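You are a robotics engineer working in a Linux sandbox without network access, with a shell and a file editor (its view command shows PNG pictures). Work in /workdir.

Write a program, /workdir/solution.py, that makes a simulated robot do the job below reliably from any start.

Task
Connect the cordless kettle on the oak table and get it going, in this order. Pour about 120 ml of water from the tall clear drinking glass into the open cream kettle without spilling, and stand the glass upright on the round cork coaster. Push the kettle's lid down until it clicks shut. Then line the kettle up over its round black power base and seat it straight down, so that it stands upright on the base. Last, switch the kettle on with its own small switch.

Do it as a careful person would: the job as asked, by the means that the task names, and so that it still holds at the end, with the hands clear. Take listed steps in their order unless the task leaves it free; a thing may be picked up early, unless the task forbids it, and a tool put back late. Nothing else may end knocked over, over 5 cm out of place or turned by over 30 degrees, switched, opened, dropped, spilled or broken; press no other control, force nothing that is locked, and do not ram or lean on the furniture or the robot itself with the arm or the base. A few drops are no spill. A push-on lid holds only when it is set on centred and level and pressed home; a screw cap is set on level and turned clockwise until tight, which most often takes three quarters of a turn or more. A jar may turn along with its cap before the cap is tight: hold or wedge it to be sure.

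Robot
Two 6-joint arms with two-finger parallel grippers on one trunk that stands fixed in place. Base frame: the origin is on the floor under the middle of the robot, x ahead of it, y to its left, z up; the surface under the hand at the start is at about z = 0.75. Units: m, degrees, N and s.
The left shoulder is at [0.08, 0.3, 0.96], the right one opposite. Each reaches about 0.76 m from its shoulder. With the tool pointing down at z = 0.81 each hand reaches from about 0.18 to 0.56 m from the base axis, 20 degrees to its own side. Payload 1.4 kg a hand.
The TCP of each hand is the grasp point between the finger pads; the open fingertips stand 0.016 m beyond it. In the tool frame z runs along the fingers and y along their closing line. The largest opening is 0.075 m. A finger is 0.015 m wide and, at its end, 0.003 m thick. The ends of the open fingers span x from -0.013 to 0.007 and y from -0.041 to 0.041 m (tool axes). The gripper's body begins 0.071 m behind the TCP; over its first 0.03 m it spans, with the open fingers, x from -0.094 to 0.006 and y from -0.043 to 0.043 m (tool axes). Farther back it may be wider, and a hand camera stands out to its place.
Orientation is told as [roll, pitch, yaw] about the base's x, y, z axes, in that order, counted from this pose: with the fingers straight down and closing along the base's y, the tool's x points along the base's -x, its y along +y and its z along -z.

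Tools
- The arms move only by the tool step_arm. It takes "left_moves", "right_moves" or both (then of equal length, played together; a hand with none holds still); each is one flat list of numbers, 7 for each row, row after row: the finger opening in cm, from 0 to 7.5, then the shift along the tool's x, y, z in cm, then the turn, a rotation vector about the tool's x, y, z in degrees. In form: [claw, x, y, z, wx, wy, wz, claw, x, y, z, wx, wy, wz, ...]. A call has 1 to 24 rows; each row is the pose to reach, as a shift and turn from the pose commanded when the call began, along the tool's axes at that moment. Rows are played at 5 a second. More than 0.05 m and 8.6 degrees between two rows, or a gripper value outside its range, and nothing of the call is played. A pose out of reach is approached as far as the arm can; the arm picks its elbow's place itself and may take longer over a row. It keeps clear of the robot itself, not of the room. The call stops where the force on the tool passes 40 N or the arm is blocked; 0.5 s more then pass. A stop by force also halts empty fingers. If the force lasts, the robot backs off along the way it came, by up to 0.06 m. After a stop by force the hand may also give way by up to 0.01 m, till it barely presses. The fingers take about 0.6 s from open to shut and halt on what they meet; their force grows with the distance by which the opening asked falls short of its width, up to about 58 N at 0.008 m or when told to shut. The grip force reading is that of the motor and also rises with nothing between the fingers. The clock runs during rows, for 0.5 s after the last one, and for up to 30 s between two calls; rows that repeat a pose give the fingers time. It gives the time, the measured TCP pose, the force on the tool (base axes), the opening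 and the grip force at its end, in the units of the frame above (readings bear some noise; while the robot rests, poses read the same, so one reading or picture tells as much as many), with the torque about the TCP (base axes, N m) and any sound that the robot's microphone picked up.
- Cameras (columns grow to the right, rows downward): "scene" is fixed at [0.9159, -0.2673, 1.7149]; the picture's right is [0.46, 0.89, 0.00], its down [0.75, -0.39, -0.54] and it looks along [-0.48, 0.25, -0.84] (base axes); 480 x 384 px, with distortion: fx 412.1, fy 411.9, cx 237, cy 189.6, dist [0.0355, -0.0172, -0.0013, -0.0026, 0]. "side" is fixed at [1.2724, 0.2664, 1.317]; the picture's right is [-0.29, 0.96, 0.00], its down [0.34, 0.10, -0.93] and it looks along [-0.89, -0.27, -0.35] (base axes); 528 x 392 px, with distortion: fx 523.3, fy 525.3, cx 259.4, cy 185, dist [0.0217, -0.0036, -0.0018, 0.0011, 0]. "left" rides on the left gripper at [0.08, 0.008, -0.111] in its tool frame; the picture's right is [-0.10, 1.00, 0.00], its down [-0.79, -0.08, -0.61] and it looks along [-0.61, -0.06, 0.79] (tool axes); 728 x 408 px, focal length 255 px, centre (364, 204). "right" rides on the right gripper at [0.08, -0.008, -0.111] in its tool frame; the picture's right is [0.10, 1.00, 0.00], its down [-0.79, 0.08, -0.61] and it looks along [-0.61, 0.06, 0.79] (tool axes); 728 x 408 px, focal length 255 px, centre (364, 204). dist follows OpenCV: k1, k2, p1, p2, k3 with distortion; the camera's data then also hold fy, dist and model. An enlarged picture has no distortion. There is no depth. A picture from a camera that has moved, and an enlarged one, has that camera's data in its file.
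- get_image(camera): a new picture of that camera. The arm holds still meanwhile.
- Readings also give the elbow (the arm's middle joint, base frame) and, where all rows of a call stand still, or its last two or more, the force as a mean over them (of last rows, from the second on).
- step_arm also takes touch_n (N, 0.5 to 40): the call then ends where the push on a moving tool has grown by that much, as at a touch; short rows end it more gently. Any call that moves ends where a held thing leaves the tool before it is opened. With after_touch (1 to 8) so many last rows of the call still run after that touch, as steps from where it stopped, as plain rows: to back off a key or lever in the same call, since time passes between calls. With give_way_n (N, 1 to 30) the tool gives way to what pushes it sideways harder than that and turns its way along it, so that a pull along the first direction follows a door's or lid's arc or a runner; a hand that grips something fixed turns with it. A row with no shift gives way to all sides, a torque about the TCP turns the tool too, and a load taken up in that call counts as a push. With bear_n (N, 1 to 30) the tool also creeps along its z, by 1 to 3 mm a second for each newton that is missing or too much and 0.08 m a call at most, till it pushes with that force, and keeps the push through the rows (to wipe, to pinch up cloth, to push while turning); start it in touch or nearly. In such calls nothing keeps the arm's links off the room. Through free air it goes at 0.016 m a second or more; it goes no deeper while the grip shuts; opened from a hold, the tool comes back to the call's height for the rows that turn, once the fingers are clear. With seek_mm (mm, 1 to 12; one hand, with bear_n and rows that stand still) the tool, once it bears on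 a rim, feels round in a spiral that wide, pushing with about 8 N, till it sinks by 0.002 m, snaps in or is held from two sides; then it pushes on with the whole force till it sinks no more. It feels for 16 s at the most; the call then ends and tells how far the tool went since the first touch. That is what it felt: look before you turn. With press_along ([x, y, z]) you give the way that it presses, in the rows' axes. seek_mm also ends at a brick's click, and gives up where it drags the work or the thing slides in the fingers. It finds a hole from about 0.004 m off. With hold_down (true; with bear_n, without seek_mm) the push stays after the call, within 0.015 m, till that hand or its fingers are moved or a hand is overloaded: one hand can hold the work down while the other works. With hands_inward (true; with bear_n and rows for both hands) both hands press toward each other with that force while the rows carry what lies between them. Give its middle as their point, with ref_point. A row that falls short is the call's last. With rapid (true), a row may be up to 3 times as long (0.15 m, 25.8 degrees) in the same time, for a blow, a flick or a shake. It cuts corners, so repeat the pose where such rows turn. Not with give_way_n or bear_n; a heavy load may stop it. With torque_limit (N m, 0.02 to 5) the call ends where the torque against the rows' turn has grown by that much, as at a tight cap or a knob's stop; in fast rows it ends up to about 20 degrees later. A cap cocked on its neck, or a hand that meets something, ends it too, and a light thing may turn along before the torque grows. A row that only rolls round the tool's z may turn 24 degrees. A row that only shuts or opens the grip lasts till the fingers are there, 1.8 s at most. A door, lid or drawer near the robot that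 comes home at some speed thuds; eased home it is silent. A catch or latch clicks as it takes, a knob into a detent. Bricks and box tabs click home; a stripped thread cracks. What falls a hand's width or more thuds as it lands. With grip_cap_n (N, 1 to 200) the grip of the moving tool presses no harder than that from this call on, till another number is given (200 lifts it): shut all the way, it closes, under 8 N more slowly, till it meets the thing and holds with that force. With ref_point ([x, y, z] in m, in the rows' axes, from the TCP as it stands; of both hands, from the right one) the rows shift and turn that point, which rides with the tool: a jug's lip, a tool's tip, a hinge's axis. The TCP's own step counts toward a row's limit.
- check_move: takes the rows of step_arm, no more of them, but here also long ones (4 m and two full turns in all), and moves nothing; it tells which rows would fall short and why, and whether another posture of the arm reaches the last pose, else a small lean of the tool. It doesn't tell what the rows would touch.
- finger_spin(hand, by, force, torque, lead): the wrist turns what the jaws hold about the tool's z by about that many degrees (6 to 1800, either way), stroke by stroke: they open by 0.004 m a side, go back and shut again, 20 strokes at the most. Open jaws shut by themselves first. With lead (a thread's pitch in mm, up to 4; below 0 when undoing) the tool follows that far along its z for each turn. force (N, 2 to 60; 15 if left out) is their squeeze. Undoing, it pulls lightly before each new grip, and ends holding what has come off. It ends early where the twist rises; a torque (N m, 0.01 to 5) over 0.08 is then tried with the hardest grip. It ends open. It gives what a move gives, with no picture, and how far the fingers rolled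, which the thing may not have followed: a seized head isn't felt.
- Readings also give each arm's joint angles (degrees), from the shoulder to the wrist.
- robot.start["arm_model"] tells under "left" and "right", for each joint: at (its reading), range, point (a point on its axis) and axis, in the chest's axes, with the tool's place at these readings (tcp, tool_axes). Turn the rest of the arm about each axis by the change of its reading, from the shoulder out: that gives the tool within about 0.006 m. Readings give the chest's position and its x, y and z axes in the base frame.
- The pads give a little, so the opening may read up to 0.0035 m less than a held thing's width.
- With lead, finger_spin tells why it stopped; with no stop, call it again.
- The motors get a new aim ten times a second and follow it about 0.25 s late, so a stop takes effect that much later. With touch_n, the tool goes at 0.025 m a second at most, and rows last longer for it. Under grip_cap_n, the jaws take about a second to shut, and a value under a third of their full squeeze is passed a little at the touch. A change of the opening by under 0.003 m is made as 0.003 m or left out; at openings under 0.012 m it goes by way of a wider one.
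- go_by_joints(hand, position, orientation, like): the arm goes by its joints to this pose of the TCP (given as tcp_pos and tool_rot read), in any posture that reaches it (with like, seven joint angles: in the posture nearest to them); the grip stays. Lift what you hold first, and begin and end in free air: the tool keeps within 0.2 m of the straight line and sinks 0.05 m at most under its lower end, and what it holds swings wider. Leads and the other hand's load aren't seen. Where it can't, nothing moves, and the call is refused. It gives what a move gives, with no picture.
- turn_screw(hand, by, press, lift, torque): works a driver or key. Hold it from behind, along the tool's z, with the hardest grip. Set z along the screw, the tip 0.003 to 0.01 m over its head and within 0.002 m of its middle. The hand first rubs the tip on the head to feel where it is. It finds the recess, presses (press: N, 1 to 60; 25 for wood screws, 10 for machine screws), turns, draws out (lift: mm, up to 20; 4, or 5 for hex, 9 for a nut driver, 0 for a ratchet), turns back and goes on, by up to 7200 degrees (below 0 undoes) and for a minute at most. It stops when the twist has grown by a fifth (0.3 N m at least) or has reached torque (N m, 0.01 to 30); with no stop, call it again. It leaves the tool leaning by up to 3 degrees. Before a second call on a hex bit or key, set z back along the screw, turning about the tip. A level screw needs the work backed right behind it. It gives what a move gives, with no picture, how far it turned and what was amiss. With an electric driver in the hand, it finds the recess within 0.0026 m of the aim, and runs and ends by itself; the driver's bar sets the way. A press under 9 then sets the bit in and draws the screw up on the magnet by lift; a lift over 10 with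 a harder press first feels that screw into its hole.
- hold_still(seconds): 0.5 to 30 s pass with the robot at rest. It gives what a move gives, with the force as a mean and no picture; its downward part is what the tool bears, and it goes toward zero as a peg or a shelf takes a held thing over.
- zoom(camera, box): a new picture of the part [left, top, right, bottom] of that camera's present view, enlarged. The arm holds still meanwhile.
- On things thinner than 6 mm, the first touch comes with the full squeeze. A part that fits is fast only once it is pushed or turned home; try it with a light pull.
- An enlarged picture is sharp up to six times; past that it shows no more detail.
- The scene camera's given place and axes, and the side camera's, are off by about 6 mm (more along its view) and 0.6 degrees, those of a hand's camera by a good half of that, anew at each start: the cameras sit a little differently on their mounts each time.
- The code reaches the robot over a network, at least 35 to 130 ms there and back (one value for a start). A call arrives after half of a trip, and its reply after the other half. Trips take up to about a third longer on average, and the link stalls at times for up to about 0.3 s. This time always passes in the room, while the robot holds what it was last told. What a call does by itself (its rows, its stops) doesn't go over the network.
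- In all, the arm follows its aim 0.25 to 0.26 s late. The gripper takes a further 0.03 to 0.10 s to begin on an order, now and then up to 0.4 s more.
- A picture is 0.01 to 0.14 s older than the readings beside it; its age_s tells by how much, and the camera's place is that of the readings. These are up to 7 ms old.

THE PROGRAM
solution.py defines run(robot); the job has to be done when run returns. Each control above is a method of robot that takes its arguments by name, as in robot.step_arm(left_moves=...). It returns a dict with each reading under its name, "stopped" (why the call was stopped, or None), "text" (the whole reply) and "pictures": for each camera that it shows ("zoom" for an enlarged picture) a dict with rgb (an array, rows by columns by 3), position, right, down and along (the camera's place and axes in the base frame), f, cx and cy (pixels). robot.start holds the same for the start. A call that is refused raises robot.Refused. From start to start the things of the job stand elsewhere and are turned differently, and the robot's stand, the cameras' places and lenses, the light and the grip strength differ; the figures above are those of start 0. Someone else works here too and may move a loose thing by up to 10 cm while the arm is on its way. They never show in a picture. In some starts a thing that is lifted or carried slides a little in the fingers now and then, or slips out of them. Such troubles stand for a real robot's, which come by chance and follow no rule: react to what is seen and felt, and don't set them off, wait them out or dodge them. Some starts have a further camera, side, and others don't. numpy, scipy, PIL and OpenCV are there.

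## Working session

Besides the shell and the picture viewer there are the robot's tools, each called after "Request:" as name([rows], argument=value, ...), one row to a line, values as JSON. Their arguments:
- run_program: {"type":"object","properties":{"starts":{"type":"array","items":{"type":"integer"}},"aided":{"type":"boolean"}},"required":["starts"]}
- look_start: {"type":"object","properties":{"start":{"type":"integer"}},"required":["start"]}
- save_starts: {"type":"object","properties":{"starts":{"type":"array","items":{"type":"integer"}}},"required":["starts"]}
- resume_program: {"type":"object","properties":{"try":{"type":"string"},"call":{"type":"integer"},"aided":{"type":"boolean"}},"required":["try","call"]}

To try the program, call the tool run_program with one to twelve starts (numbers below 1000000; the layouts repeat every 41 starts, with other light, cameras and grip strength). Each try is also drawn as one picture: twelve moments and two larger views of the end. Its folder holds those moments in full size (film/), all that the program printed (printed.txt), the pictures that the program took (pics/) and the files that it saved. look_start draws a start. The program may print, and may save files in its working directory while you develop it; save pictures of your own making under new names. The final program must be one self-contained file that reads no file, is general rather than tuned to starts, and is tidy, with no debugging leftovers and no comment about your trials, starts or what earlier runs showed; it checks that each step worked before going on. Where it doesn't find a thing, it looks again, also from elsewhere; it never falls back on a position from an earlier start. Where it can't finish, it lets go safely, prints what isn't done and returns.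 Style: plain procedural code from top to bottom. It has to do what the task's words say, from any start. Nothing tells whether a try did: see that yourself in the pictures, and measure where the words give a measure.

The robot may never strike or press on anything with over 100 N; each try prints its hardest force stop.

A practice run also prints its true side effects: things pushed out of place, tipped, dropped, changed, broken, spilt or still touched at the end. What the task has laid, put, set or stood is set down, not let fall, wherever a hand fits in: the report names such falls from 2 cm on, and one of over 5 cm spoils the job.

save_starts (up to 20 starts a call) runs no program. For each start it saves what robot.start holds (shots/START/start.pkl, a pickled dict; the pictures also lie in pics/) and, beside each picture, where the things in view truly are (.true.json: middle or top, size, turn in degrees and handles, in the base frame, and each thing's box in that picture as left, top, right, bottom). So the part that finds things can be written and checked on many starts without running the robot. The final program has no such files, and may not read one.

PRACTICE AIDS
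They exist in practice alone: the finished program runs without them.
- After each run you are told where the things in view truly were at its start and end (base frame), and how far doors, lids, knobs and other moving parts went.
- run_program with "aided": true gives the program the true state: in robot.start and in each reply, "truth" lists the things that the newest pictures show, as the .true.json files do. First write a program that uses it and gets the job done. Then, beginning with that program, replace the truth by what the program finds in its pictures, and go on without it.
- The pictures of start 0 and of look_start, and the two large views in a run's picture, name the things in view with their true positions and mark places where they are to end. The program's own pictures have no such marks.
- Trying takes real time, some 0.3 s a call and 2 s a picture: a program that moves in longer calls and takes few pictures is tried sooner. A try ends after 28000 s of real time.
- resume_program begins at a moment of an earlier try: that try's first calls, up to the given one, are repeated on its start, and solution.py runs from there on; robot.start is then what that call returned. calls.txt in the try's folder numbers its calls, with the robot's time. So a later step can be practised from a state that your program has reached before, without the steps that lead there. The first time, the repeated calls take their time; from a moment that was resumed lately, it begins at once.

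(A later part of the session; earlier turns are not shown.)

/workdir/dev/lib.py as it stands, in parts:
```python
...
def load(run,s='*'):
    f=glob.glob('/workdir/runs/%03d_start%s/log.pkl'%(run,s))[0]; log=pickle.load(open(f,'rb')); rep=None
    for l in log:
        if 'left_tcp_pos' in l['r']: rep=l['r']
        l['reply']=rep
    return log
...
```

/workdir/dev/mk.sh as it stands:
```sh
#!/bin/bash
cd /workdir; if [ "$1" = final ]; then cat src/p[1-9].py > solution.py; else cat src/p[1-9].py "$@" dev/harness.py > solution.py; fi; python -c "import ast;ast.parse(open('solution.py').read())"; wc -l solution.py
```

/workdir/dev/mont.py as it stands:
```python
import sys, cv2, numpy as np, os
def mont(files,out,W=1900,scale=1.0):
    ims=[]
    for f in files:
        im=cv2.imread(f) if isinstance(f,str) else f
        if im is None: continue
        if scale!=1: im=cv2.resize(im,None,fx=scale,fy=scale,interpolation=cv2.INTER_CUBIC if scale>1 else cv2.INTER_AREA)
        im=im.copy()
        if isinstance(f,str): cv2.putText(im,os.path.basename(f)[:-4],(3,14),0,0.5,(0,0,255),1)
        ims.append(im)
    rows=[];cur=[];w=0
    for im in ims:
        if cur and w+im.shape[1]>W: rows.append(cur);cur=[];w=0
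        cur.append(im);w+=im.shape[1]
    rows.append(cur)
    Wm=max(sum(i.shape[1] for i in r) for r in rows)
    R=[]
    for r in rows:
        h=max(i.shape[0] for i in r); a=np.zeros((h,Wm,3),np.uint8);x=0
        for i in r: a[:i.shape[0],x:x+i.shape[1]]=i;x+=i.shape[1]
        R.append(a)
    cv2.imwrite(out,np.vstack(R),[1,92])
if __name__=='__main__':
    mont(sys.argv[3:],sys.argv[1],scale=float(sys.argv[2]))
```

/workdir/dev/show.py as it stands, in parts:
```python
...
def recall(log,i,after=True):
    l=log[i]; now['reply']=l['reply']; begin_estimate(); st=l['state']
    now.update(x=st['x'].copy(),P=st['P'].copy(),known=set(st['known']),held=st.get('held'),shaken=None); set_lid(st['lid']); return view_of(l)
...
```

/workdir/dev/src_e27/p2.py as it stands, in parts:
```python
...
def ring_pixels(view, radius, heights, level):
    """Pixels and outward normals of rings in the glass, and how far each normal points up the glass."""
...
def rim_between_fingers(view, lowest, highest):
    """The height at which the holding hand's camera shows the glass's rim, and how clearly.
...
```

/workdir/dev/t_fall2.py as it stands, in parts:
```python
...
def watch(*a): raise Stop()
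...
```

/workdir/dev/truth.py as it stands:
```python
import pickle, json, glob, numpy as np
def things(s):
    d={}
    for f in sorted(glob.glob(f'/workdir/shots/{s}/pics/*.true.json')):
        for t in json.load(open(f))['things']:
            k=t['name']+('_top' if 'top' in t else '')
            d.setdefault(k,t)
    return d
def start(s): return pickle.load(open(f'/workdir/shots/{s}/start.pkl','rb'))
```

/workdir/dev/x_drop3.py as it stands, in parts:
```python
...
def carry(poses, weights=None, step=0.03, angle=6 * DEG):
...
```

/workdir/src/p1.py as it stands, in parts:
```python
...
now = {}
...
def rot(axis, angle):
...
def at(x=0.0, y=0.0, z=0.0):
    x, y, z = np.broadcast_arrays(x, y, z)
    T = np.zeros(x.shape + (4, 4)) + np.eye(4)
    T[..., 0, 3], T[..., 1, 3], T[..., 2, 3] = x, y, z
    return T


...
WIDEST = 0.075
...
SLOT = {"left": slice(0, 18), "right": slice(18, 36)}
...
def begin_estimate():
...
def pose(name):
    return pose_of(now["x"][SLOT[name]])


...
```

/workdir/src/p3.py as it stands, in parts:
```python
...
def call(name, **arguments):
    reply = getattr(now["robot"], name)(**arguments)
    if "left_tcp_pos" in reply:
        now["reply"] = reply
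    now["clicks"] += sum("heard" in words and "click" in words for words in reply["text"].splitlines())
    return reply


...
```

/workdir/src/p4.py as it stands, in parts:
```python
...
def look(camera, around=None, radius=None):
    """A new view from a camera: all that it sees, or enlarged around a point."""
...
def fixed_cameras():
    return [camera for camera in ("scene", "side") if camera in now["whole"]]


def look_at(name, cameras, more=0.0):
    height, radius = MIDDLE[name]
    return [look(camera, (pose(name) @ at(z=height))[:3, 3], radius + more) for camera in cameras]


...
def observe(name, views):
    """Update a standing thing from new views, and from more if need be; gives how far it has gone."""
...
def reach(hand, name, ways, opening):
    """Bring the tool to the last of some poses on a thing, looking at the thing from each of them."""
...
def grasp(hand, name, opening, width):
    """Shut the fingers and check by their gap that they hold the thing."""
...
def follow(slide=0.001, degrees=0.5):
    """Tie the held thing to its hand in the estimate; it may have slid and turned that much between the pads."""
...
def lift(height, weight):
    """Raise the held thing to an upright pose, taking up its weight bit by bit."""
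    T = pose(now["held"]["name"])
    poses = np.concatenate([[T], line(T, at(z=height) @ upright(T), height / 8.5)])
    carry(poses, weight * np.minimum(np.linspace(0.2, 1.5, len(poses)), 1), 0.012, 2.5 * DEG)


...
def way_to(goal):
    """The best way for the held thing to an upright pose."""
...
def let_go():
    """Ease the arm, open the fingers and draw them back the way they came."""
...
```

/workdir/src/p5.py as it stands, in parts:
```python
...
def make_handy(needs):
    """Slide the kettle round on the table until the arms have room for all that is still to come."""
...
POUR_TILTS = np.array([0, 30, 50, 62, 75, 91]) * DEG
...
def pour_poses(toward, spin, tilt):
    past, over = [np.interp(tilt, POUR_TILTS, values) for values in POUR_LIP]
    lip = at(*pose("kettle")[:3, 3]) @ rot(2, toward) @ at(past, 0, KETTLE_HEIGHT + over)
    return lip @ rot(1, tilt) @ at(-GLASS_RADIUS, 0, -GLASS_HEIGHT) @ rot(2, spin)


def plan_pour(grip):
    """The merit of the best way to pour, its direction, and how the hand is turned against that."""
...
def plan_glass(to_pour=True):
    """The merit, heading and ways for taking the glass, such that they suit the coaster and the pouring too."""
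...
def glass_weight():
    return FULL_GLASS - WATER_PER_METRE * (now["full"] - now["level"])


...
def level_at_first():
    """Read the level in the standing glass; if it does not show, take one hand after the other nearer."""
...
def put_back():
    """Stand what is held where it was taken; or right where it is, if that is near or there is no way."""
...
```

View /workdir/v/a.jpg

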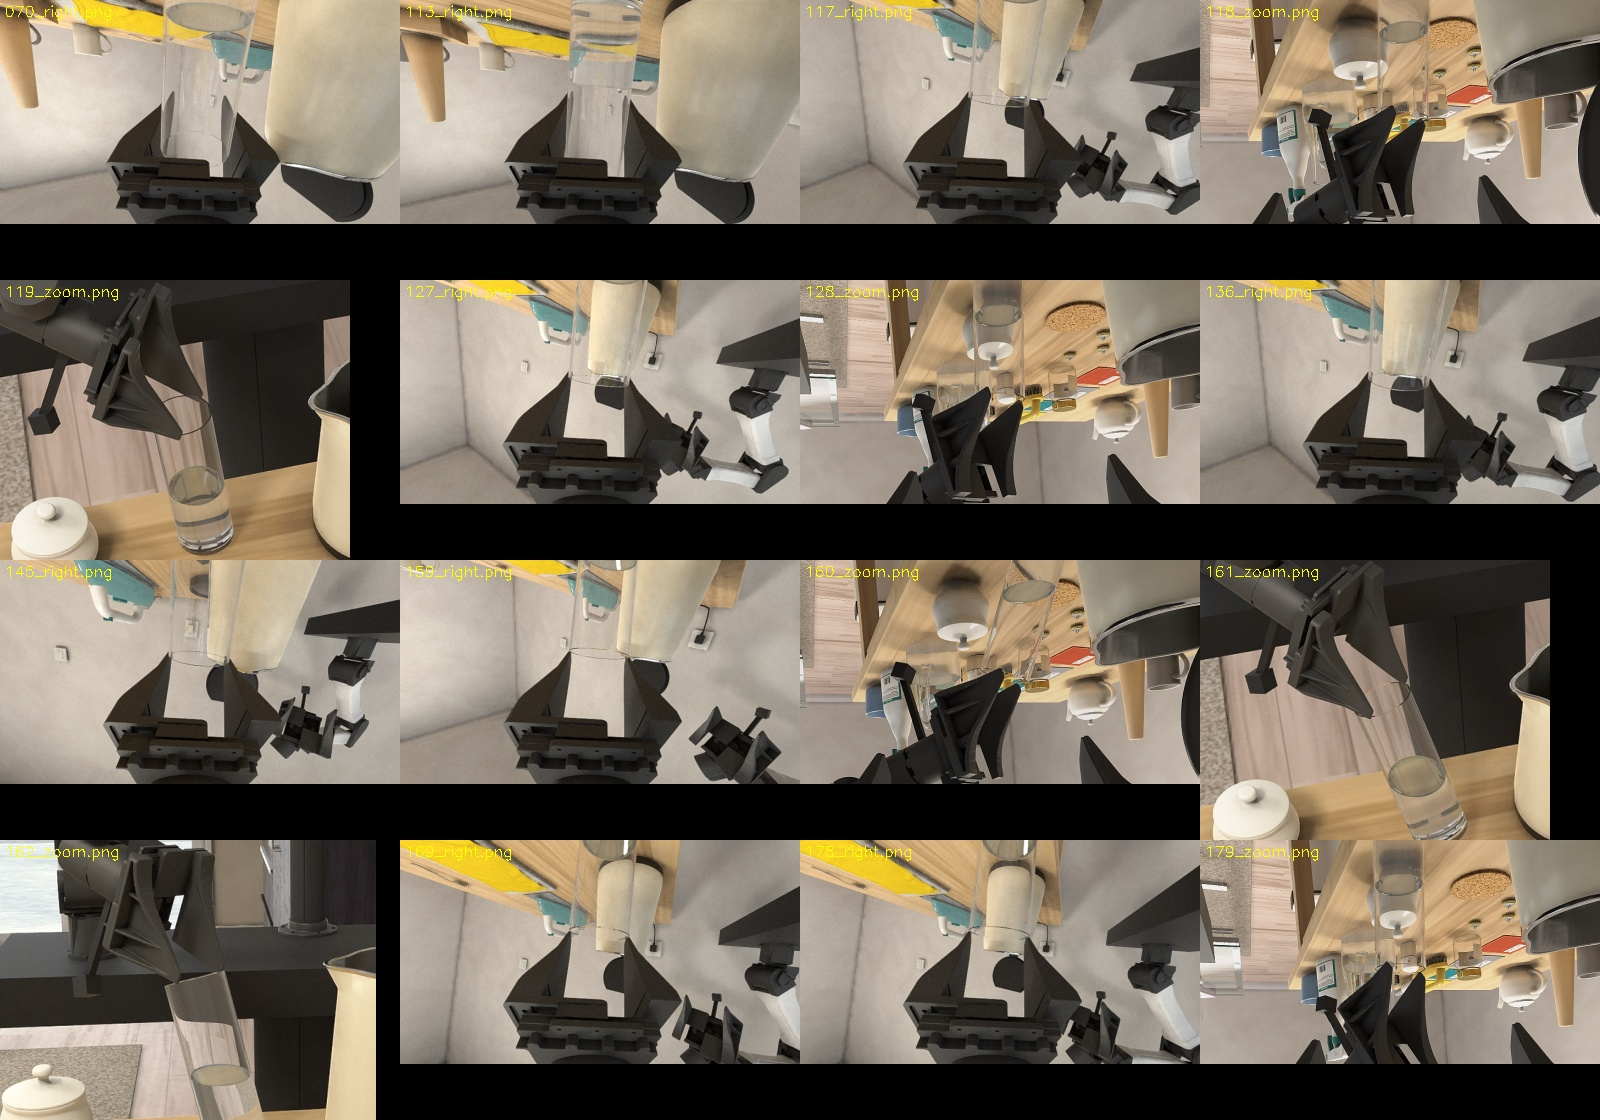

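```bash
cd /workdir; sed -n '/^def rim_between_fingers/,/^def /p' src/p2*; grep -n "GLASS_WAYS\|^GLASS_\|^CARRY_WAYS" src/p* | head -12; sed -n '/^def grasp/,$p' src/p4*; sed -n '/^def stand_glass/,/^# ---/p' src/p5*
```

```text
def rim_between_fingers(view, lowest, highest):
    """The height at which the holding hand's camera shows the glass's rim, and how clearly.

    The rim is a thin dark line with the same colour on both sides, unlike the edges of things behind the glass.
    """
    heights = np.arange(lowest, highest, 0.0005)
    uv, normals, up = ring_pixels(view, 0.029, heights, False)
    scores = []
    for aside in np.arange(-3, 4, 1.5):
        darker, sides_differ = line_scores(view, uv + [aside, 0], normals)
        scores.append(np.average((sides_differ < 0.06) * np.tanh(darker / 0.02), 1, np.maximum(-up, 0)))
    return clearest(heights, np.max(scores, 0))


def water_level(view, lowest, highest):
src/p1.py:207:GLASS_RADIUS, GLASS_HEIGHT, BORE, GLASS_FLOOR = 0.03, 0.176, 0.0281, 0.01
src/p5.py:119:GLASS_WAYS = [at(-np.array(back), 0, height + np.array(up)) @ pointing(0, down * DEG)
src/p5.py:173:    for rank, ways in enumerate(GLASS_WAYS):
src/p5.py:472:CARRY_WAYS = at([0.112, 0.09, 0.068], 0, [0.222, 0.155, 0.125]) @ pointing(np.pi, 50 * DEG) @ inv(TCP_TO_TIP)
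def grasp(hand, name, opening, width):
    """Shut the fingers and check by their gap that they hold the thing."""
    set_opening(hand, 0.0)
    now["held"] = {"hand": hand, "name": name, "grip": inv(pose(name)) @ tool_pose(hand), "home": pose(name),
                   "opening": opening, "width": width, "weight": 0.0}
    if not still_held():
        raise RuntimeError(f"the fingers have missed the {name}")


def still_held():
    return abs(read_opening(now["held"]["hand"]) - now["held"]["width"]) < 0.006


def follow(slide=0.001, degrees=0.5):
    """Tie the held thing to its hand in the estimate; it may have slid and turned that much between the pads."""
    hand, name, grip = [now["held"][key] for key in ("hand", "name", "grip")]
    nudges = 1e-5 * np.vstack([np.zeros(SIZE + 6), np.eye(SIZE + 6)])
    x = now["x"] + nudges[:, :SIZE]
    tools = stand(hand, x) @ links(hand, read_joints(hand) + x[:, SLOT[hand]][:, :6])[3]
    sixes = np.array([six_of(T) for T in tools @ pose_of(nudges[:, SIZE:]) @ inv(grip)])
    J = wrap(sixes[1:] - sixes[0]).T / 1e-5
    A = np.eye(SIZE)
    A[SLOT[name]] = J[:, :SIZE]
    slip = J[:, SIZE:] * spread([slide, 0.3 * slide, slide], [0.4 * degrees, degrees, 0.4 * degrees])
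    now["x"] = now["x"].copy()
    now["x"][SLOT[name]] = sixes[0]
    now["P"] = A @ now["P"] @ A.T + 1e-12 * np.eye(SIZE)
    now["P"][SLOT[name], SLOT[name]] += slip @ slip.T


def observe_held(views):
    """Update from new views how the held thing lies in the hand: as before, or slid a little, or a long way."""
    held, kept, fits = now["held"], snapshot(), []
    for drop, slide, degrees, handicap in ((0, 0.004, 3, 0), (0.005, 0.012, 8, 0.25), (0.035, 0.012, 8, 0.5)):
        loosen(held["hand"], np.r_[np.full(6, 0.2 * DEG), np.zeros(12)])
        follow(slide, degrees)
        now["x"][SLOT[held["name"]]][2] -= drop
        merits = [take_in(view, held["name"]) for view in views]
        if convincing(merits):
            fits.append((sum(merits) - handicap, snapshot()))
        restore(kept)
    if not fits:
        raise RuntimeError(f"the {held['name']} is not seen in the hand")
    restore(max(fits, key=lambda fit: fit[0])[1])
    held["grip"] = inv(pose(held["name"])) @ tool_pose(held["hand"])


def carry(poses, weights=None, step=0.03, angle=6 * DEG):
    """Take the held thing through some poses, aiming off for the weight that the arm bears at each."""
    held = now["held"]
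    hand = held["hand"]
    weights = np.broadcast_to(held["weight"] if weights is None else weights, len(poses))
    q = joints_for(hand, np.asarray(poses) @ held["grip"])
    held["weight"] = weights[-1]
    drive(hand, q, step, angle, sag_of(hand, q, held["name"], held["grip"]) * weights[:, None])
    if not still_held():
        raise RuntimeError(f"the {held['name']} has slipped from the fingers")
    follow()


def upright(T):
    return at(*T[:3, 3]) @ rot(2, yaw_of(T))


def lift(height, weight):
    """Raise the held thing to an upright pose, taking up its weight bit by bit."""
    T = pose(now["held"]["name"])
    poses = np.concatenate([[T], line(T, at(z=height) @ upright(T), height / 8.5)])
    carry(poses, weight * np.minimum(np.linspace(0.2, 1.5, len(poses)), 1), 0.012, 2.5 * DEG)


def carry_paths(start, goal):
    """Ways from one upright pose to another, straight or bowed, turning early or late, and their costs."""
    dx, dy, up, late = [a[:, None] for a in grid([0, -0.06, 0.06], [0, -0.06, 0.06], [0, 0.05, 0.12], [1, 0.5, 2])]
    t = np.linspace(0, 1, 15)[1:]
    bow, (x, y, z), shift = 4 * t * (1 - t), start[:3, 3], (goal - start)[:3, 3]
    climb = 1 - (1 - t) ** 4 if shift[2] > 0 else t ** 2
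    spots = at(x + t * shift[0] + bow * dx, y + t * shift[1] + bow * dy, z + climb * shift[2] + bow * up)
    turns = rot(2, yaw_of(start) + wrap(yaw_of(goal) - yaw_of(start)) * t ** late)
    return spots @ turns, (0.02 * np.hypot(dx, dy) + 0.15 * up + 0.0003 * (late != 1))[:, 0]


def way_to(goal):
    """The best way for the held thing to an upright pose."""
    held = now["held"]
    paths, costs = carry_paths(upright(pose(held["name"])), goal)
    merits = rate(held["hand"], paths @ held["grip"], held["width"], held["name"], held["grip"], held["weight"])
    if merits.max() < 0:
        raise RuntimeError(f"there is no free way for the {held['name']}")
    return paths[np.argmax(merits - costs)]


def set_down(goal):
    """Lower the held thing straight onto its place, until that bears all its weight."""
    held = now["held"]
    weights = held["weight"] * np.r_[np.ones(5), np.linspace(0.8, 0, 5)]
    for _ in range(6):
        height = pose(held["name"])[2, 3] - goal[2, 3]
        carry(at(z=height * np.r_[np.linspace(0.8, 0, 5), np.zeros(5)]) @ goal, weights, 0.007, 2 * DEG)
        sunk = goal[2, 3] - pose(held["name"])[2, 3]
        if sunk < 0.008:
            break
        # The arm has sagged on, so the thing is still in the air: it sits higher in the fingers than was thought.
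        held["grip"] = at(z=-sunk) @ held["grip"]
        follow()


def leave(hand, T):
    now["way_out"][hand] = None
    move(hand, T)


def draw_back(hand):
    if now["way_out"][hand] is not None:
        leave(hand, tool_pose(hand) @ now["way_out"][hand])


def let_go():
    """Ease the arm, open the fingers and draw them back the way they came."""
    held = now["held"]
    hand = held["hand"]
    follow()
    now["held"], now["trim"][hand] = None, np.zeros(6)
    stands_at(held["name"], pose(held["name"]), 0.006, 4)
    drive(hand, true_joints(hand))
    set_opening(hand, held["opening"])
    draw_back(hand)
def stand_glass():
    """Stand the glass in the middle of the coaster, and see that it is there."""
    if now["held"] is None:
        if apart(pose("glass"), pose("coaster")) < 0.014:
            return
        take_glass(False)
    else:
        goal = plan_coaster()
        watch("left", "coaster", goal, np.array([pose("glass"), goal]) @ now["held"]["grip"])
        observe("coaster", look_at("coaster", ["left"]))
    for _ in range(4):
        goal = plan_coaster()
        carry(way_to(goal))
        views = [look_at_hold(GLASS_HEIGHT)] + look_at("glass", ["left"] + fixed_cameras(), 0.04)
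        observe_held(views)
        moved = observe("coaster", views)
        learn_trim("right")
        if moved < 0.015:
            break
    # The soft arm reaches a little farther out as it comes down.
    spot = pose("coaster")[:2, 3] - 0.005 * unit((pose("coaster") - arm_root("right"))[:2, 3])
    set_down(at(*spot, TABLE + COASTER_HEIGHT - 0.001) @ rot(2, yaw_of(goal)))
    let_go()
    views = [look("right")] + look_at("glass", ["left"], 0.04)
    observe("coaster", views)
    observe("glass", views)
    if apart(pose("glass"), pose("coaster")) > 0.014:
        raise RuntimeError("the glass is not in the middle of the coaster")
    travel("right", survey_poses("right")[0], WIDEST)


# ---------------------------------------------------------------- the lid
```

```bash
cd /workdir; for f in dev/x_mix.py dev/t_rim.py dev/lib.py dev/show.py; do echo "== $f"; cat $f; done; sed -n 117,124p src/p5*; sed -n '/^def ring_pixels/,/^def rim_between/p' src/p2*; cat runs/058_start430672/pics/117_right.json | cut -c1-500
```

```text
== dev/x_mix.py


# dev only: hide the side camera, shift estimates as if things had been moved, drop the kettle once
DEV = {}
real_begin, real_carry = begin, carry
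def begin(robot):
    real_begin(robot)
    rng = DEV['rng'] = np.random.default_rng(int(np.asarray(robot.start["pictures"]["scene"]["rgb"], float).sum()) + 1)
    DEV['side'] = rng.random() < 0.35
    if not DEV['side']: now["whole"].pop("side", None)
    DEV['move'] = rng.choice(['take_glass', 'take_glass', 'make_handy', 'stand_glass', 'seat_kettle', 'shut_lid', 'seat_kettle2'])
    DEV['drop'] = rng.choice([0.15, 0.125, 0.10, 0.08, 0.06, 0, 0])
    print('dev', DEV['side'], DEV['move'], DEV['drop'])
def shifting(fn, key, name):
    def g(*a):
        if DEV['move'] == key:
            DEV['move'] = None
            for _ in range(100):
                ang, d = DEV['rng'].uniform(0, 6.28), DEV['rng'].uniform(0.04, 0.09)
                T = at(d * np.cos(ang), d * np.sin(ang)) @ pose(name); R = dict(kettle=0.1, base=0.09, glass=0.035, coaster=0.05, bowl=0.05)
                if all(apart(T, pose(o)) > R[o] + R[name] for o in now['known'] - {name}) and 0.3 < T[0, 3] < 0.66: break
            now["x"] = now["x"].copy(); now["x"][SLOT[name]][:2] = T[:2, 3]; print('dev shift', name, '%.0f mm %.0f deg' % (1000 * d, ang / DEG))
        return fn(*a)
    return g
take_glass = shifting(take_glass, 'take_glass', 'glass')
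make_handy = shifting(make_handy, 'make_handy', 'kettle')
STEPS[1] = (STEPS[1][0], shifting(stand_glass, 'stand_glass', 'coaster'), STEPS[1][2])
STEPS[2] = (STEPS[2][0], shifting(shut_lid, 'shut_lid', 'kettle'), STEPS[2][2])
STEPS[3] = (STEPS[3][0], shifting(shifting(seat_kettle, 'seat_kettle', 'base'), 'seat_kettle2', 'kettle'), STEPS[3][2])
def carry(poses, weights=None, step=0.03, angle=6 * DEG):
    if step == 0.045 and DEV['drop']:
        want, DEV['drop'] = DEV['drop'], 0
        poses = np.asarray(poses); fine = np.concatenate([line(a, b, 0.004) for a, b in zip(poses, poses[1:])])
        k = np.argmax(apart(fine, pose("base")) < want)
        real_carry(fine[:k + 1], weights, step, angle)
        set_opening("left", 0.045); call("hold_still", seconds=1.0); set_opening("left", 0.0)
        now["aim"]["left"], now["trim"]["left"] = read_pose("left"), np.zeros(6); take_up_aim("left")
        raise RuntimeError("dev drop")
    return real_carry(poses, weights, step, angle)
== dev/t_rim.py
from lib import *
D=pickle.load(open('/tmp/rim.pkl','rb'))
def sc(d,mode):
    uv,normals,up=d['uv'],d['normals'],d['up']
    logs=cv2.GaussianBlur(np.log(d['rgb'].astype(np.float32)+20),(0,0),0.6)
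    S=[]
    for aside in np.arange(-3,4,1.5):
        k=2 if mode<3 else 2.5
        inside,on,outside=[sample(logs,uv+[aside,0]+j*normals) for j in(-k,0,k)]
        darker=np.minimum(inside.mean(-1),outside.mean(-1))-on.mean(-1)
        if mode>=1: darker=darker*(np.abs(inside-outside).max(-1)<0.06)
        t=np.tanh(np.maximum(darker,0)/0.02)
        w=np.maximum(-up,0)
        if mode in(2,3):
            S.append(np.minimum(*[np.average(t,1,w*(side*(uv[-1,:,0]-uv[-1,:,0].mean())>0)) for side in(-1,1)]))
        else: S.append(np.average(t,1,w))
    return clearest(d['grip'],np.max(S,0))
for mode in range(4):
    r=[(sc(d,mode),d['id'],d['g']) for d in D]
    far=sorted([(round(c,2),round(1000*g),i) for (g,c),i,g0 in r if g-g0>0.014],reverse=True)[:5]
    near=np.array([c for (g,c),i,g0 in r if g-g0<=0.014])
    print(mode,far,(near>0.15).sum(),(near>0.25).sum(),np.sort(near)[::-1][:4].round(2))
== dev/lib.py
import sys,glob; sys.path.insert(0,'/workdir/dev')
from truth import things,start
from mont import mont
for f in sorted(glob.glob('/workdir/src/p[0-9].py')): exec(compile(open(f).read(),f,'exec'))
import pickle,time
np.set_printoptions(precision=3,suppress=True,linewidth=200)
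TN={'kettle':'kettle','base':'kettle base','coaster':'coaster','glass':'tall glass','bowl':'sugar bowl'}
def tpose(th,name):
    t=th[TN[name]]; T=at(*t['centre'][:2],t['foot_top_z'][0])
    return T@rot(2,t['yaw']*DEG)@at(-0.0315) if name=='kettle' else T
def draw(view,names=None,scale=1):
    im=view['rgb'].astype(np.uint8)[:,:,::-1].copy(); im[view['free']==0]=im[view['free']==0]//2+np.array([60,0,0],np.uint8)
    im=cv2.resize(im,None,fx=scale,fy=scale,interpolation=cv2.INTER_CUBIC)
    for n in (now['known'] if names is None else names):
        uv,nn,s,_,_=trace(view,n)
        if len(uv)<2: continue
        sc,fr=[a[0] for a in edge_scores(view,uv[None],nn,s,1.2)]
        for u,c,f in zip(uv,sc,fr):
            if f: cv2.circle(im,tuple(np.round(((u+.5)*scale-.5)*16).astype(int)),18,(0,255,0) if c>0.4 else (0,0,255),-1,shift=4)
    return im
def load(run,s='*'):
    f=glob.glob('/workdir/runs/%03d_start%s/log.pkl'%(run,s))[0]; log=pickle.load(open(f,'rb')); rep=None
    for l in log:
        if 'left_tcp_pos' in l['r']: rep=l['r']
        l['reply']=rep
    return log
def pic(p): return dict(p,rgb=cv2.imdecode(np.frombuffer(p['rgb'],np.uint8),1))
def view_of(l,c=None):
    now['reply']=l['reply']; k=c or list(l['r']['pictures'])[0]
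    return make_view(c or l['kw']['camera'],pic(l['r']['pictures'][k]))
def bgr(v): return v['rgb'].astype(np.uint8)[:,:,::-1].copy()

def runs(run): return sorted(int(f.split('start')[1].split('/')[0]) for f in glob.glob('/workdir/runs/%03d_start*/log.pkl'%run))
def err(th,n,T):
    E=inv(tpose(th,n))@T; return np.linalg.norm(E[:2,3])*1000,six_of(E)[5]/DEG
== dev/show.py
from lib import *
def recall(log,i,after=True):
    l=log[i]; now['reply']=l['reply']; begin_estimate(); st=l['state']
    now.update(x=st['x'].copy(),P=st['P'].copy(),known=set(st['known']),held=st.get('held'),shaken=None); set_lid(st['lid']); return view_of(l)
def shot(log,i,names,w=480,fit=True,plain=False):
    v=recall(log,i); m=[take_in(v,n) if fit else support(v,n) for n in names if n in now['known']]
    im=bgr(v) if plain else draw(v,[n for n in names if n in now['known']]); im=cv2.resize(im,None,fx=w/im.shape[1],fy=w/im.shape[1],interpolation=cv2.INTER_AREA)
    cv2.putText(im,'#%d %s %s'%(i,v['camera'],np.round(m,2)),(4,14),0,0.5,(0,255,255),1); return im
if __name__=='__main__':
    ims=[]
    for a in sys.argv[2:]:
        r,s,names,calls=a.split(':'); log=load(int(r),s)
        ims+=[shot(log,int(i),[n for n in names.split(',') if n],int(sys.argv[1]),plain=not names) for i in calls.split(',')]
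    mont(ims,'../v/a.jpg')
FULL_GLASS, WATER_PER_METRE = 4.7, 9810 * np.pi * BORE ** 2  # newtons
# The ways onto the glass, the best first: the hand comes level or from above, to one of several grips.
GLASS_WAYS = [at(-np.array(back), 0, height + np.array(up)) @ pointing(0, down * DEG)
              for back, up in (([0.075, 0.04, 0], [0, 0, 0]), ([0.03, 0.02, 0], [0.105, 0.045, 0]))
              for height, down in ((0.1, 24), (0.105, 28), (0.115, 32), (0.095, 20))]
HEADINGS = np.arange(-80, 91, 7) * DEG
# At each tilt of the glass: how far its lip is past the kettle's middle, and how high over the rim.
POUR_TILTS = np.array([0, 30, 50, 62, 75, 91]) * DEG
def ring_pixels(view, radius, heights, level):
    """Pixels and outward normals of rings in the glass, and how far each normal points up the glass."""
    G = pose("glass")
    ring = rings((radius, 0), count=72)
    ring[:, 2] = -level * ring[:, :2] @ G[2, :2] / G[2, 2]
    uv = project(view, place(G @ at(z=heights), ring))
    normals = unit((np.roll(uv, 1, 1) - np.roll(uv, -1, 1))[..., ::-1] * [1, -1])
    normals *= np.sign(np.sum(normals * (uv - uv.mean(1, keepdims=True)), -1, keepdims=True))
    return uv, normals, np.sum(normals * unit(uv[-1] - uv[0]), -1)


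def mean_in_view(scores, free, weights):
    return np.sum(scores * free * weights, 1) / np.maximum(np.sum(free * weights, 1), 0.5 * weights.sum(1))


def clearest(heights, scores):
    """The height at which the scores peak, and by how much they pass those at any other."""
    near = np.abs(heights - heights[scores.argmax()]) < 0.006
    peak = near * np.maximum(scores - 0.7 * scores.max(), 0) + 1e-9
    return np.average(heights, weights=peak), scores.max() - np.max(scores[~near], initial=0.1)


def rim_between_fingers(view, lowest, highest):
{"position": [0.3644, -0.2862, 0.8985], "right": [-0.8839, 0.4387, -0.1626], "down": [-0.2771, -0.211, 0.9374], "along": [0.3769, 0.8735, 0.3081], "f": 254.7, "cx": 364.0, "cy": 204.0, "age_s": 0.04}
```

```bash
cd /workdir/dev; export OMP_NUM_THREADS=1 OPENBLAS_NUM_THREADS=1; cat > t_rim2.py <<'E'
from show import *
import json
out=[]
for f in sorted(glob.glob('/workdir/runs/0[45]*_start*/log.pkl')):
    r,s=int(f.split('/')[3][:3]),int(f.split('start')[1].split('/')[0]); log=load(r,s)
    for i,l in enumerate(log):
        h=l['state'].get('held') if l.get('state') else None
        if h and h['name']=='glass' and l['kw'].get('camera')=='right' and 'box' not in l['kw'] and 'pictures' in l['r'] and 'right' in l['r']['pictures']:
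            v=recall(log,i); g=h['grip'][2,3]
            heights=np.arange(g-0.016,g+0.072,0.0005); uv,normals,up=ring_pixels(v,0.029,heights,False)
            out.append(dict(id=(r,s,i),g=g,heights=heights,uv=uv.astype(np.float32),normals=normals.astype(np.float32),up=up.astype(np.float32),png=l['r']['pictures']['right']['rgb'],
              old=rim_between_fingers(v,g+0.008,g+0.072),new=rim_between_fingers(v,g-0.016,g+0.072),low=rim_between_fingers(v,g-0.016,g+0.012)))
            out[-1]={k:out[-1][k] for k in('id','g','old','new','low')}
pickle.dump(out,open('/tmp/rim2.pkl','wb'))
print(len(out))
far=sorted([(round(o['new'][1],2),round(1000*(o['new'][0]-o['g'])),o['id']) for o in out if o['new'][0]-o['g']<0.012],reverse=True)[:10]; print(far)
print('changed',[(o['id'],np.round(o['old'],3),np.round(o['new'],3)) for o in out if (o['old'][1]>0.2)!=(o['new'][1]>0.2)])
print('low',sorted([(round(o['low'][1],2),o['id']) for o in out],reverse=True)[:10])
# the failed try
begin_estimate(); now['reply']=log[20]['reply']
for n in (70,113,117,127,136,145,159,169,178):
    d='/workdir/runs/058_start430672/pics/%03d_right'%n; p=json.load(open(d+'.json')); p['rgb']=cv2.imread(d+'.png')[:,:,::-1].copy()
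    print(n,end=' ')
    v=recall(log,[i for i,l in enumerate(log) if l['kw'].get('camera')=='right' and 'box' not in l['kw']][0]); i=None
    break
E
time python t_rim2.py; sed -n '/^def make_view/,/^def edge_scores/p' ../src/p2* | head -70
```

```text
558
[(np.float64(0.33), -16, (42, 41, 64)), (np.float64(0.3), -12, (43, 72, 58)), (np.float64(0.3), -13, (45, 87, 85)), (np.float64(0.3), -13, (41, 46, 123)), (np.float64(0.3), -15, (42, 41, 56)), (np.float64(0.29), -12, (41, 46, 120)), (np.float64(0.28), -10, (45, 90, 60)), (np.float64(0.28), -11, (43, 72, 61)), (np.float64(0.28), -12, (50, 90, 63)), (np.float64(0.27), -15, (50, 66, 84))]
changed [((41, 114, 119), array([0.108, 0.013]), array([0.087, 0.203])), ((41, 130, 81), array([0.17 , 0.003]), array([0.09 , 0.217])), ((41, 139, 109), array([0.108, 0.009]), array([0.089, 0.216])), ((41, 147, 44), array([ 0.169, -0.017]), array([0.084, 0.245])), ((41, 46, 120), array([ 0.113, -0.013]), array([0.087, 0.287])), ((41, 46, 123), array([0.111, 0.018]), array([0.087, 0.295])), ((41, 79, 100), array([0.147, 0.021]), array([0.088, 0.206])), ((41, 79, 107), array([0.125, 0.008]), array([0.088, 0.209])), ((42, 41, 56), array([0.11 , 0.007]), array([0.084, 0.305])), ((42, 41, 64), array([ 0.116, -0.002]), array([0.083, 0.327])), ((42, 57, 84), array([ 0.109, -0.002]), array([0.085, 0.205])), ((42, 59, 77), array([0.117, 0.   ]), array([0.088, 0.261])), ((42, 60, 55), array([0.112, 0.008]), array([0.084, 0.225])), ((43, 60, 54), array([0.109, 0.002]), array([0.084, 0.227])), ((43, 69, 60), array([0.136, 0.021]), array([0.088, 0.209])), ((43, 71, 77), array([ 0.112, -0.011]), array([0.087, 0.237])), ((43, 71, 80), array([0.107, 0.007]), array([0.087, 0.231])), ((43, 71, 84), array([ 0.14 , -0.011]), array([0.087, 0.214])), ((43,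 72, 58), array([ 0.113, -0.001]), array([0.087, 0.303])), ((43, 72, 61), array([0.133, 0.016]), array([0.088, 0.276])), ((44, 74, 80), array([0.153, 0.033]), array([0.085, 0.229])), ((44, 84, 61), array([0.174, 0.21 ]), array([0.174, 0.16 ])), ((44, 87, 80), array([0.124, 0.001]), array([0.086, 0.254])), ((44, 87, 83), array([0.11 , 0.014]), array([0.086, 0.253])), ((44, 87, 87), array([0.116, 0.017]), array([0.086, 0.21 ])), ((45, 66, 87), array([0.115, 0.018]), array([0.085, 0.209])), ((45, 87, 78), array([0.17 , 0.018]), array([0.087, 0.231])), ((45, 87, 85), array([0.167, 0.006]), array([0.086, 0.298])), ((45, 89, 86), array([0.115, 0.001]), array([0.092, 0.233])), ((45, 90, 57), array([0.111, 0.023]), array([0.088, 0.206])), ((45, 90, 60), array([0.113, 0.017]), array([0.089, 0.28 ])), ((45, 91, 78), array([0.128, 0.001]), array([0.086, 0.26 ])), ((45, 91, 81), array([0.121, 0.01 ]), array([0.087, 0.254])), ((48, 347275, 80), array([0.117, 0.008]), array([0.085, 0.249])), ((48, 840955, 122), array([0.113, 0.015]), array([0.084, 0.206])), ((49, 156185, 89), array([0.114, 0.023]), array([0.086, 0.232])), ((49, 503579, 74), array([0.12 , 0.002]), array([0.092, 0.229])), ((50, 60, 59), array([0.108, 0.006]), array([0.084, 0.216])), ((50, 66, 84), array([0.109, 0.019]), array([0.085, 0.268])), ((50, 66, 92), array([0.112, 0.004]), array([0.085, 0.238])), ((50, 840955, 81), array([0.113, 0.015]), array([0.083, 0.213])), ((50, 87, 82), array([ 0.117, -0.004]), array([0.087, 0.243])), ((50, 87, 85), array([0.111, 0.029]), array([0.087, 0.225])), ((50, 87, 93), array([0.115, 0.02 ]), array([0.087, 0.262])), ((50, 90, 60), array([0.11 , 0.037]), array([0.088, 0.251])), ((50, 90, 63), array([0.114, 0.046]), array([0.087, 0.278])), ((50, 90, 71), array([0.125, 0.007]), array([0.089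, 0.236]))]
low [(np.float64(0.33), (42, 41, 64)), (np.float64(0.31), (50, 90, 63)), (np.float64(0.3), (45, 87, 85)), (np.float64(0.3), (43, 72, 61)), (np.float64(0.3), (43, 72, 58)), (np.float64(0.3), (42, 41, 56)), (np.float64(0.3), (41, 46, 123)), (np.float64(0.29), (41, 46, 120)), (np.float64(0.28), (45, 90, 60)), (np.float64(0.27), (50, 87, 93))]
70 def make_view(camera, picture):
    T = at(*picture["position"])
    T[:3, :3] = Rotation.from_matrix(np.array([picture[k] for k in ("right", "down", "along")]).T).as_matrix()
    view = {"camera": camera, "rgb": np.asarray(picture["rgb"], np.float32), "given": T, "maps": {},
            "f": np.array([picture["f"], picture.get("fy", picture["f"])]), "dist": picture.get("dist"),
            "centre": np.array([picture["cx"], picture["cy"]]) - 0.5,
            "joints": {hand: read_joints(hand) for hand in HANDS}}
    if camera in HANDS:
        view["mount"] = inv(links(camera, read_joints(camera))[3]) @ T
    view["free"] = free_of_robot(view)
    return view


def camera_pose(view, x=None):
    x = now["x"] if x is None else x
    camera, errors = view["camera"], x[..., SLOT[view["camera"]]]
    if camera not in HANDS:
        return view["given"] @ pose_of(errors) @ pose_of(x[..., SLOT["shake"]])
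    tool = stand(camera, x) @ links(camera, view["joints"][camera] + errors[..., :6])[3]
    return tool @ view["mount"] @ pose_of(errors[..., 12:]) @ pose_of(x[..., SLOT["shake"]])


def to_pixels(view, points):
    """Pixels of points that are given in the camera's frame."""
    xy = points[..., :2] / np.maximum(points[..., 2:], 1e-3)
    if view["dist"] is not None:
        k1, k2, p1, p2, k3 = view["dist"]
        x, y = xy[..., 0], xy[..., 1]
        r2 = np.minimum(x * x + y * y, 1.5)
        k = 1 + r2 * (k1 + r2 * (k2 + r2 * k3))
        xy = np.stack([x * k + 2 * p1 * x * y + p2 * (r2 + 2 * x * x),
                       y * k + p1 * (r2 + 2 * y * y) + 2 * p2 * x * y], -1)
    return xy * view["f"] + view["centre"]


def project(view, points):
    return to_pixels(view, place(inv(camera_pose(view)), points))


def sample(image, uv):
    flat = np.clip(uv, -9, 9999).astype(np.float32).reshape(len(uv), -1, 2)
    chunks = [cv2.remap(image, flat[i:i + 30000], None, cv2.INTER_LINEAR) for i in range(0, len(flat), 30000)]
    return np.concatenate(chunks).reshape(uv.shape[:-1] + image.shape[2:])


def free_of_robot(view):
    """Marks the pixels of a new view that show neither arm and are not at its border."""
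    free = np.zeros(view["rgb"].shape[:2], np.uint8)
    free[3:-3, 3:-3] = 1
    to_camera = inv(camera_pose(view))
    for hand in HANDS:
        centres, radii = arm_balls(hand, true_joints(hand))
        centres = place(to_camera, centres)
        for centre, uv, radius in zip(centres, to_pixels(view, centres), radii):
            if centre[2] > 2 * radius + 0.02 and np.abs(uv).max() < 3000:
                cv2.circle(free, (int(uv[0]), int(uv[1])), int(view["f"][0] * radius / centre[2]) + 2, 0, -1)
        palm = np.vstack([PALM[:, :3], [(0.012, -0.03, -0.053), (0.012, 0.03, -0.053)]])
        for points in [finger_points(read_opening(hand), side) for side in (-1, 1)] + [palm]:
            points = place(to_camera @ tool_pose(hand), points)
            if points[:, 2].min() > 0.02:
                polygon = cv2.convexHull(to_pixels(view, points).astype(np.int32))
                cv2.fillConvexPoly(free, polygon, 0)
                cv2.polylines(free, [polygon], True, 0, 9)
    return free


def silhouette(corners, eye, step):
    """Points along the outline of a convex part as seen from the eye, and their outward normals."""
    middle = corners.mean(0)
    along = unit(middle - eye)
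real	1m3.995s
user	0m54.915s
sys	0m3.062s
```

```bash
cd /workdir; sed -n '/^def look(/,/^def survey_poses/p' src/p4* | head -60; sed -n '/^def convincing/,/^def /p;/^def take_in/,/^def /p;/^def support/,/^def /p' src/p2* src/p4*| head -90; cat dev/harness.py | head -60
cat > dev/x_high.py <<'E'

# dev only: hold the glass at several heights and take the pictures as if it were held as usual
def collect():
    now["full"] = now["level"] = level_at_first()
    make_handy([plan_glass, plan_lid, plan_carry])
    for k, top in enumerate((0.135, 0.155, 0.168, 0.175)):
        merit, heading, ways, goal = plan_glass(True)
        d = top - ways[-1][2, 3]
        if k == 0:
            stops = list(at(*pose("glass")[:3, 3]) @ rot(2, heading) @ ways) + list(pour_poses(*plan_pour(ways[-1])[1:], POUR_TILTS) @ ways[-1])
            watch("left", "glass", goal, stops + [goal @ ways[-1], at(z=0.07) @ goal @ ways[-1]])
        now["x"][SLOT["glass"]][5] = heading
        reach("right", "glass", at(z=d) @ ways, WIDEST)
        grasp("right", "glass", WIDEST, 0.059)
        lift(0.03, glass_weight())
        for spot in (None, at(z=-0.035) @ goal, at(-0.02, -0.04, -0.035) @ goal):
            try:
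                if spot is not None: carry(way_to(spot))
            except RuntimeError as e:
                print('skip', e); continue
            call("hold_still", seconds=1.0)
            true = now["held"]["grip"]; now["held"]["grip"] = at(z=-d) @ true; follow()
            call("hold_still", seconds=0.55)
            look("right"); look_at("glass", ["left"] + fixed_cameras())
            now["held"]["grip"] = true; follow()
        put_back(); let_go()
        observe("glass", [look("right")])
STEPS = [("collect", collect, ["glass"])]
E
dev/mk.sh dev/x_high.py
```

```text
def look(camera, around=None, radius=None):
    """A new view from a camera: all that it sees, or enlarged around a point."""
    if around is None:
        view = make_view(camera, call("get_image", camera=camera)["pictures"][camera])
        if read_opening(camera) > WIDEST - 0.001:
            see_fingers(view)
        return view
    whole = dict(now["whole"][camera], joints={hand: read_joints(hand) for hand in HANDS})
    spot = place(inv(camera_pose(whole)), np.array([around]))[0]
    size = np.array(whole["rgb"].shape[1::-1])
    half = np.minimum(size * np.maximum(radius * whole["f"][0] / np.linalg.norm(spot) / size[1], 1 / 12), size / 2)
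    middle = np.clip(to_pixels(whole, spot), half, size - half)
    box = np.r_[middle - half, middle + half].round().astype(int).tolist()
    return make_view(camera, call("zoom", camera=camera, box=box)["pictures"]["zoom"])


def fixed_cameras():
    return [camera for camera in ("scene", "side") if camera in now["whole"]]


def look_at(name, cameras, more=0.0):
    height, radius = MIDDLE[name]
    return [look(camera, (pose(name) @ at(z=height))[:3, 3], radius + more) for camera in cameras]


def survey(names, needed):
    """Find these things from above the table, with a second try from other places."""
    for spot in range(2):
        for hand in HANDS:
            if not holds(hand):
                travel(hand, survey_poses(hand)[spot], WIDEST)
        views = [look(hand) for hand in HANDS] + [look("right", (0.47, -0.2, 0.82), 0.2)]
        for camera in fixed_cameras():
            views += [look(camera, (0.5, -0.22, 0.82), 0.25), look(camera, (0.5, 0.15, 0.87), 0.3)]
        near = {name: pose(name)[:2, 3] + [[-0.14], [0.14]] for name in now["known"] if spot == 0}
        names = [name for name in names if not find(name, views, *near.get(name, AREAS[name]))]
        if not names:
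            break
    if set(names) & set(needed):
        raise RuntimeError("not found: " + ", ".join(names))


def know_all():
    missing = [name for name in AREAS if name not in now["known"]]
    if set(missing) & set(WORK):
        survey(missing, WORK)
        now["wall"] = max(now["wall"], pose("base")[1, 3] + 0.165)


def convincing(merits):
    """Whether two views are sure of a thing, or one is and the others do not outweigh it."""
    return sum(merit > SURE for merit in merits) > 1 or min(max(merits), sum(merits)) > SURE


def observe(name, views):
    """Update a standing thing from new views, and from more if need be; gives how far it has gone."""
    before, views = pose(name), list(views)
    loosen(name, spread([0.0015, 0.0015, 0], [0, 0, name == "kettle"]))
    kept = snapshot()
    merits = [take_in(view, name) for view in views]
def support(view, name):
    """By how much a thing's outline lies on edges better than is needed; 0 if too little of it is in view."""
    scores, shades = outline_scores(view, name)
    if len(scores) < (60 if name == "kettle" else 25):
        return 0.0
    on_rim = scores[shades == RIM]
    return (scores.mean() + (on_rim if len(on_rim) > 12 else scores).mean()) / 2 - LEAST_SUPPORT[name]


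def take_in(view, name):
def take_in(view, name):
    """Update the estimate from a thing's outline in a view, if it is there. Gives its support."""
    if now["shaken"] is not view:
        forget("shake", 0, spread(0.0012, 0.2) if view["camera"] in HANDS else spread(0.0003, 0.02))
        now["shaken"] = view
    if len(trace(view, name)[0]) < 25:
        return 0.0
    prior = now["x"]
    search_nearby(view, name)
    covariance = fit_outline(view, name, prior)
    merit = support(view, name)
    now["x"], now["P"] = (now["x"], covariance) if merit > 0 else (prior, now["P"])
    # The side camera looks across other things on the table, so what it does not see counts for little.
    return max(merit, -0.05) if view["camera"] == "side" else merit


def has_room(name, poses):
def convincing(merits):
    """Whether two views are sure of a thing, or one is and the others do not outweigh it."""
    return sum(merit > SURE for merit in merits) > 1 or min(max(merits), sum(merits)) > SURE


def observe(name, views):


# ======== development harness (not part of the final program)
import pickle, time, traceback, zlib
np.set_printoptions(precision=3, suppress=True, linewidth=200)
H = dict(log=[], truth={}, t0=time.time(), n=0)
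TN = {'kettle': 'kettle', 'base': 'kettle base', 'coaster': 'coaster', 'glass': 'tall glass', 'bowl': 'sugar bowl'}
def note_truth(r):
    for t in r.get("truth") or []:
        H["truth"][t["name"] + ("_top" if "top" in t else "")] = dict(t, n=H['n'])
def slim(r):
    r = {k: v for k, v in r.items() if k != 'truth'}
    if r.get('pictures'):
        r['pictures'] = {c: dict(p, rgb=cv2.imencode('.png', np.asarray(p['rgb'], np.uint8))[1].tobytes()) for c, p in r['pictures'].items()}
    return r
class Spy:
    def __init__(s, robot):
        s.r = robot; s.start = robot.start; s.Refused = robot.Refused; note_truth(robot.start)
        H['log'].append(dict(name='start', kw={}, r=slim(robot.start), truth=dict(H['truth'])))
    def __getattr__(s, name):
        def f(**kw):
            r = getattr(s.r, name)(**kw); H['n'] += 1; note_truth(r)
            H['log'].append(dict(name=name, kw=kw, r=slim(r), truth=dict(H['truth']), aim=dict(now.get('aim', {})), wanted=dict(now.get('wanted', {})),
                state={k: (now[k].copy() if hasattr(now[k], 'copy') else now[k]) for k in ('x', 'P', 'known', 'lid', 'held') if k in now} if r.get('pictures') else dict(x=now['x'].copy())))
            odd = [l for l in r['text'].split('\n') if l.startswith('heard') or 'out of reach' in l]
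            if odd or r.get('stopped'): say('!!', r.get('stopped') or '', odd)
            return r
        return f
TR = []
def say(*a): TR.append('#%d %.0fs ' % (H['n'], now['reply']['time']) + ' '.join(map(str, a)))
def terr(name):
    t = H['truth'].get(TN[name])
    if t is None or name not in now['known']: return ''
    c = (pose(name) @ (at(0.0315, 0, 0.1) if name == 'kettle' else at(z=0.088 * (name == 'glass'))))[:3, 3]
    return 'est %s y%.0f t%.1f | true err %s foot %.3f y%.0f t%.1f age %d' % (pose(name)[:3, 3], yaw_of(pose(name)) / DEG, tilt_of(pose(name)) / DEG, ((c - t['centre'])[:2] * 1000).round(), t['foot_top_z'][0], t['yaw'], t['tilt'], H['n'] - t['n'])
MER = []
def wrapf(fn, show):
    f = globals()[fn]
    def g(*a, **k):
        if fn in ('observe', 'observe_held', 'find', 'see_lid'): del MER[:]
        try: r = f(*a, **k)
        except Exception as e: say(fn, 'RAISED', repr(e)[:150], ' '.join(MER) if fn[0] == 'o' else ''); raise
        t = show(r, *a)
        if t is not None: say(fn, t)
        return r
    globals()[fn] = g
def gr(): g = now['held']['grip']; return 'grip %s down %.1f roll %.1f w %.4f' % ((g[:3, 3] * 1000).round(), -np.arcsin(g[2, 2]) / DEG, np.arcsin(g[2, 1]) / DEG, read_opening(now['held']['hand']))
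wrapf('take_in', lambda r, v, n: MER.append('%s:%.2f' % (v['camera'][:2], r)) if n != 'fingers' else None)
wrapf('find', lambda r, n, *a: '%s %s %s %s' % (n, r, ' '.join(MER[-8:]), terr(n)))
wrapf('observe', lambda r, n, *a: '%s %.0fmm %s %s' % (n, r * 1000, ' '.join(MER[:5]), terr(n)))
wrapf('observe_held', lambda r, *a: '%s %s %s' % (' '.join(MER), gr(), terr(now['held']['name'])))
wrapf('see_lid', lambda r, *a: '%.0f' % (now['lid'] / DEG))
wrapf('grasp', lambda r, h, n, *a: '%s %s %s' % (h, n, gr()))
wrapf('let_go', lambda r: '')
wrapf('learn_trim', lambda r, h: '%.0fmm %s' % (r * 1000, (now['trim'][h] / DEG).round(1)))
wrapf('water_level', lambda r, v, *a: '%s %.1f clear %.2f' % (v['camera'], r[0] * 1000, r[1]))
wrapf('tip_glass', lambda r, *a: '%s tipped %.1f predicted %.1f' % ((np.array(a) / DEG).round(1), now['tipped'] / DEG, 1000 * now['level']))
wrapf('level_in_hand', lambda r, *a: '%.1f (expected %.1f)' % (1000 * r, 1000 * a[0]))
wrapf('rim_between_fingers', lambda r, *a: 'grip %.0f clear %.2f' % (1000 * (now['held']['grip'][2, 3] + GLASS_HEIGHT - r[0]), r[1]) if r[1] > 0.12 else None)
wrapf('lamp_is_lit', lambda r: str(r))
2104 solution.py
```

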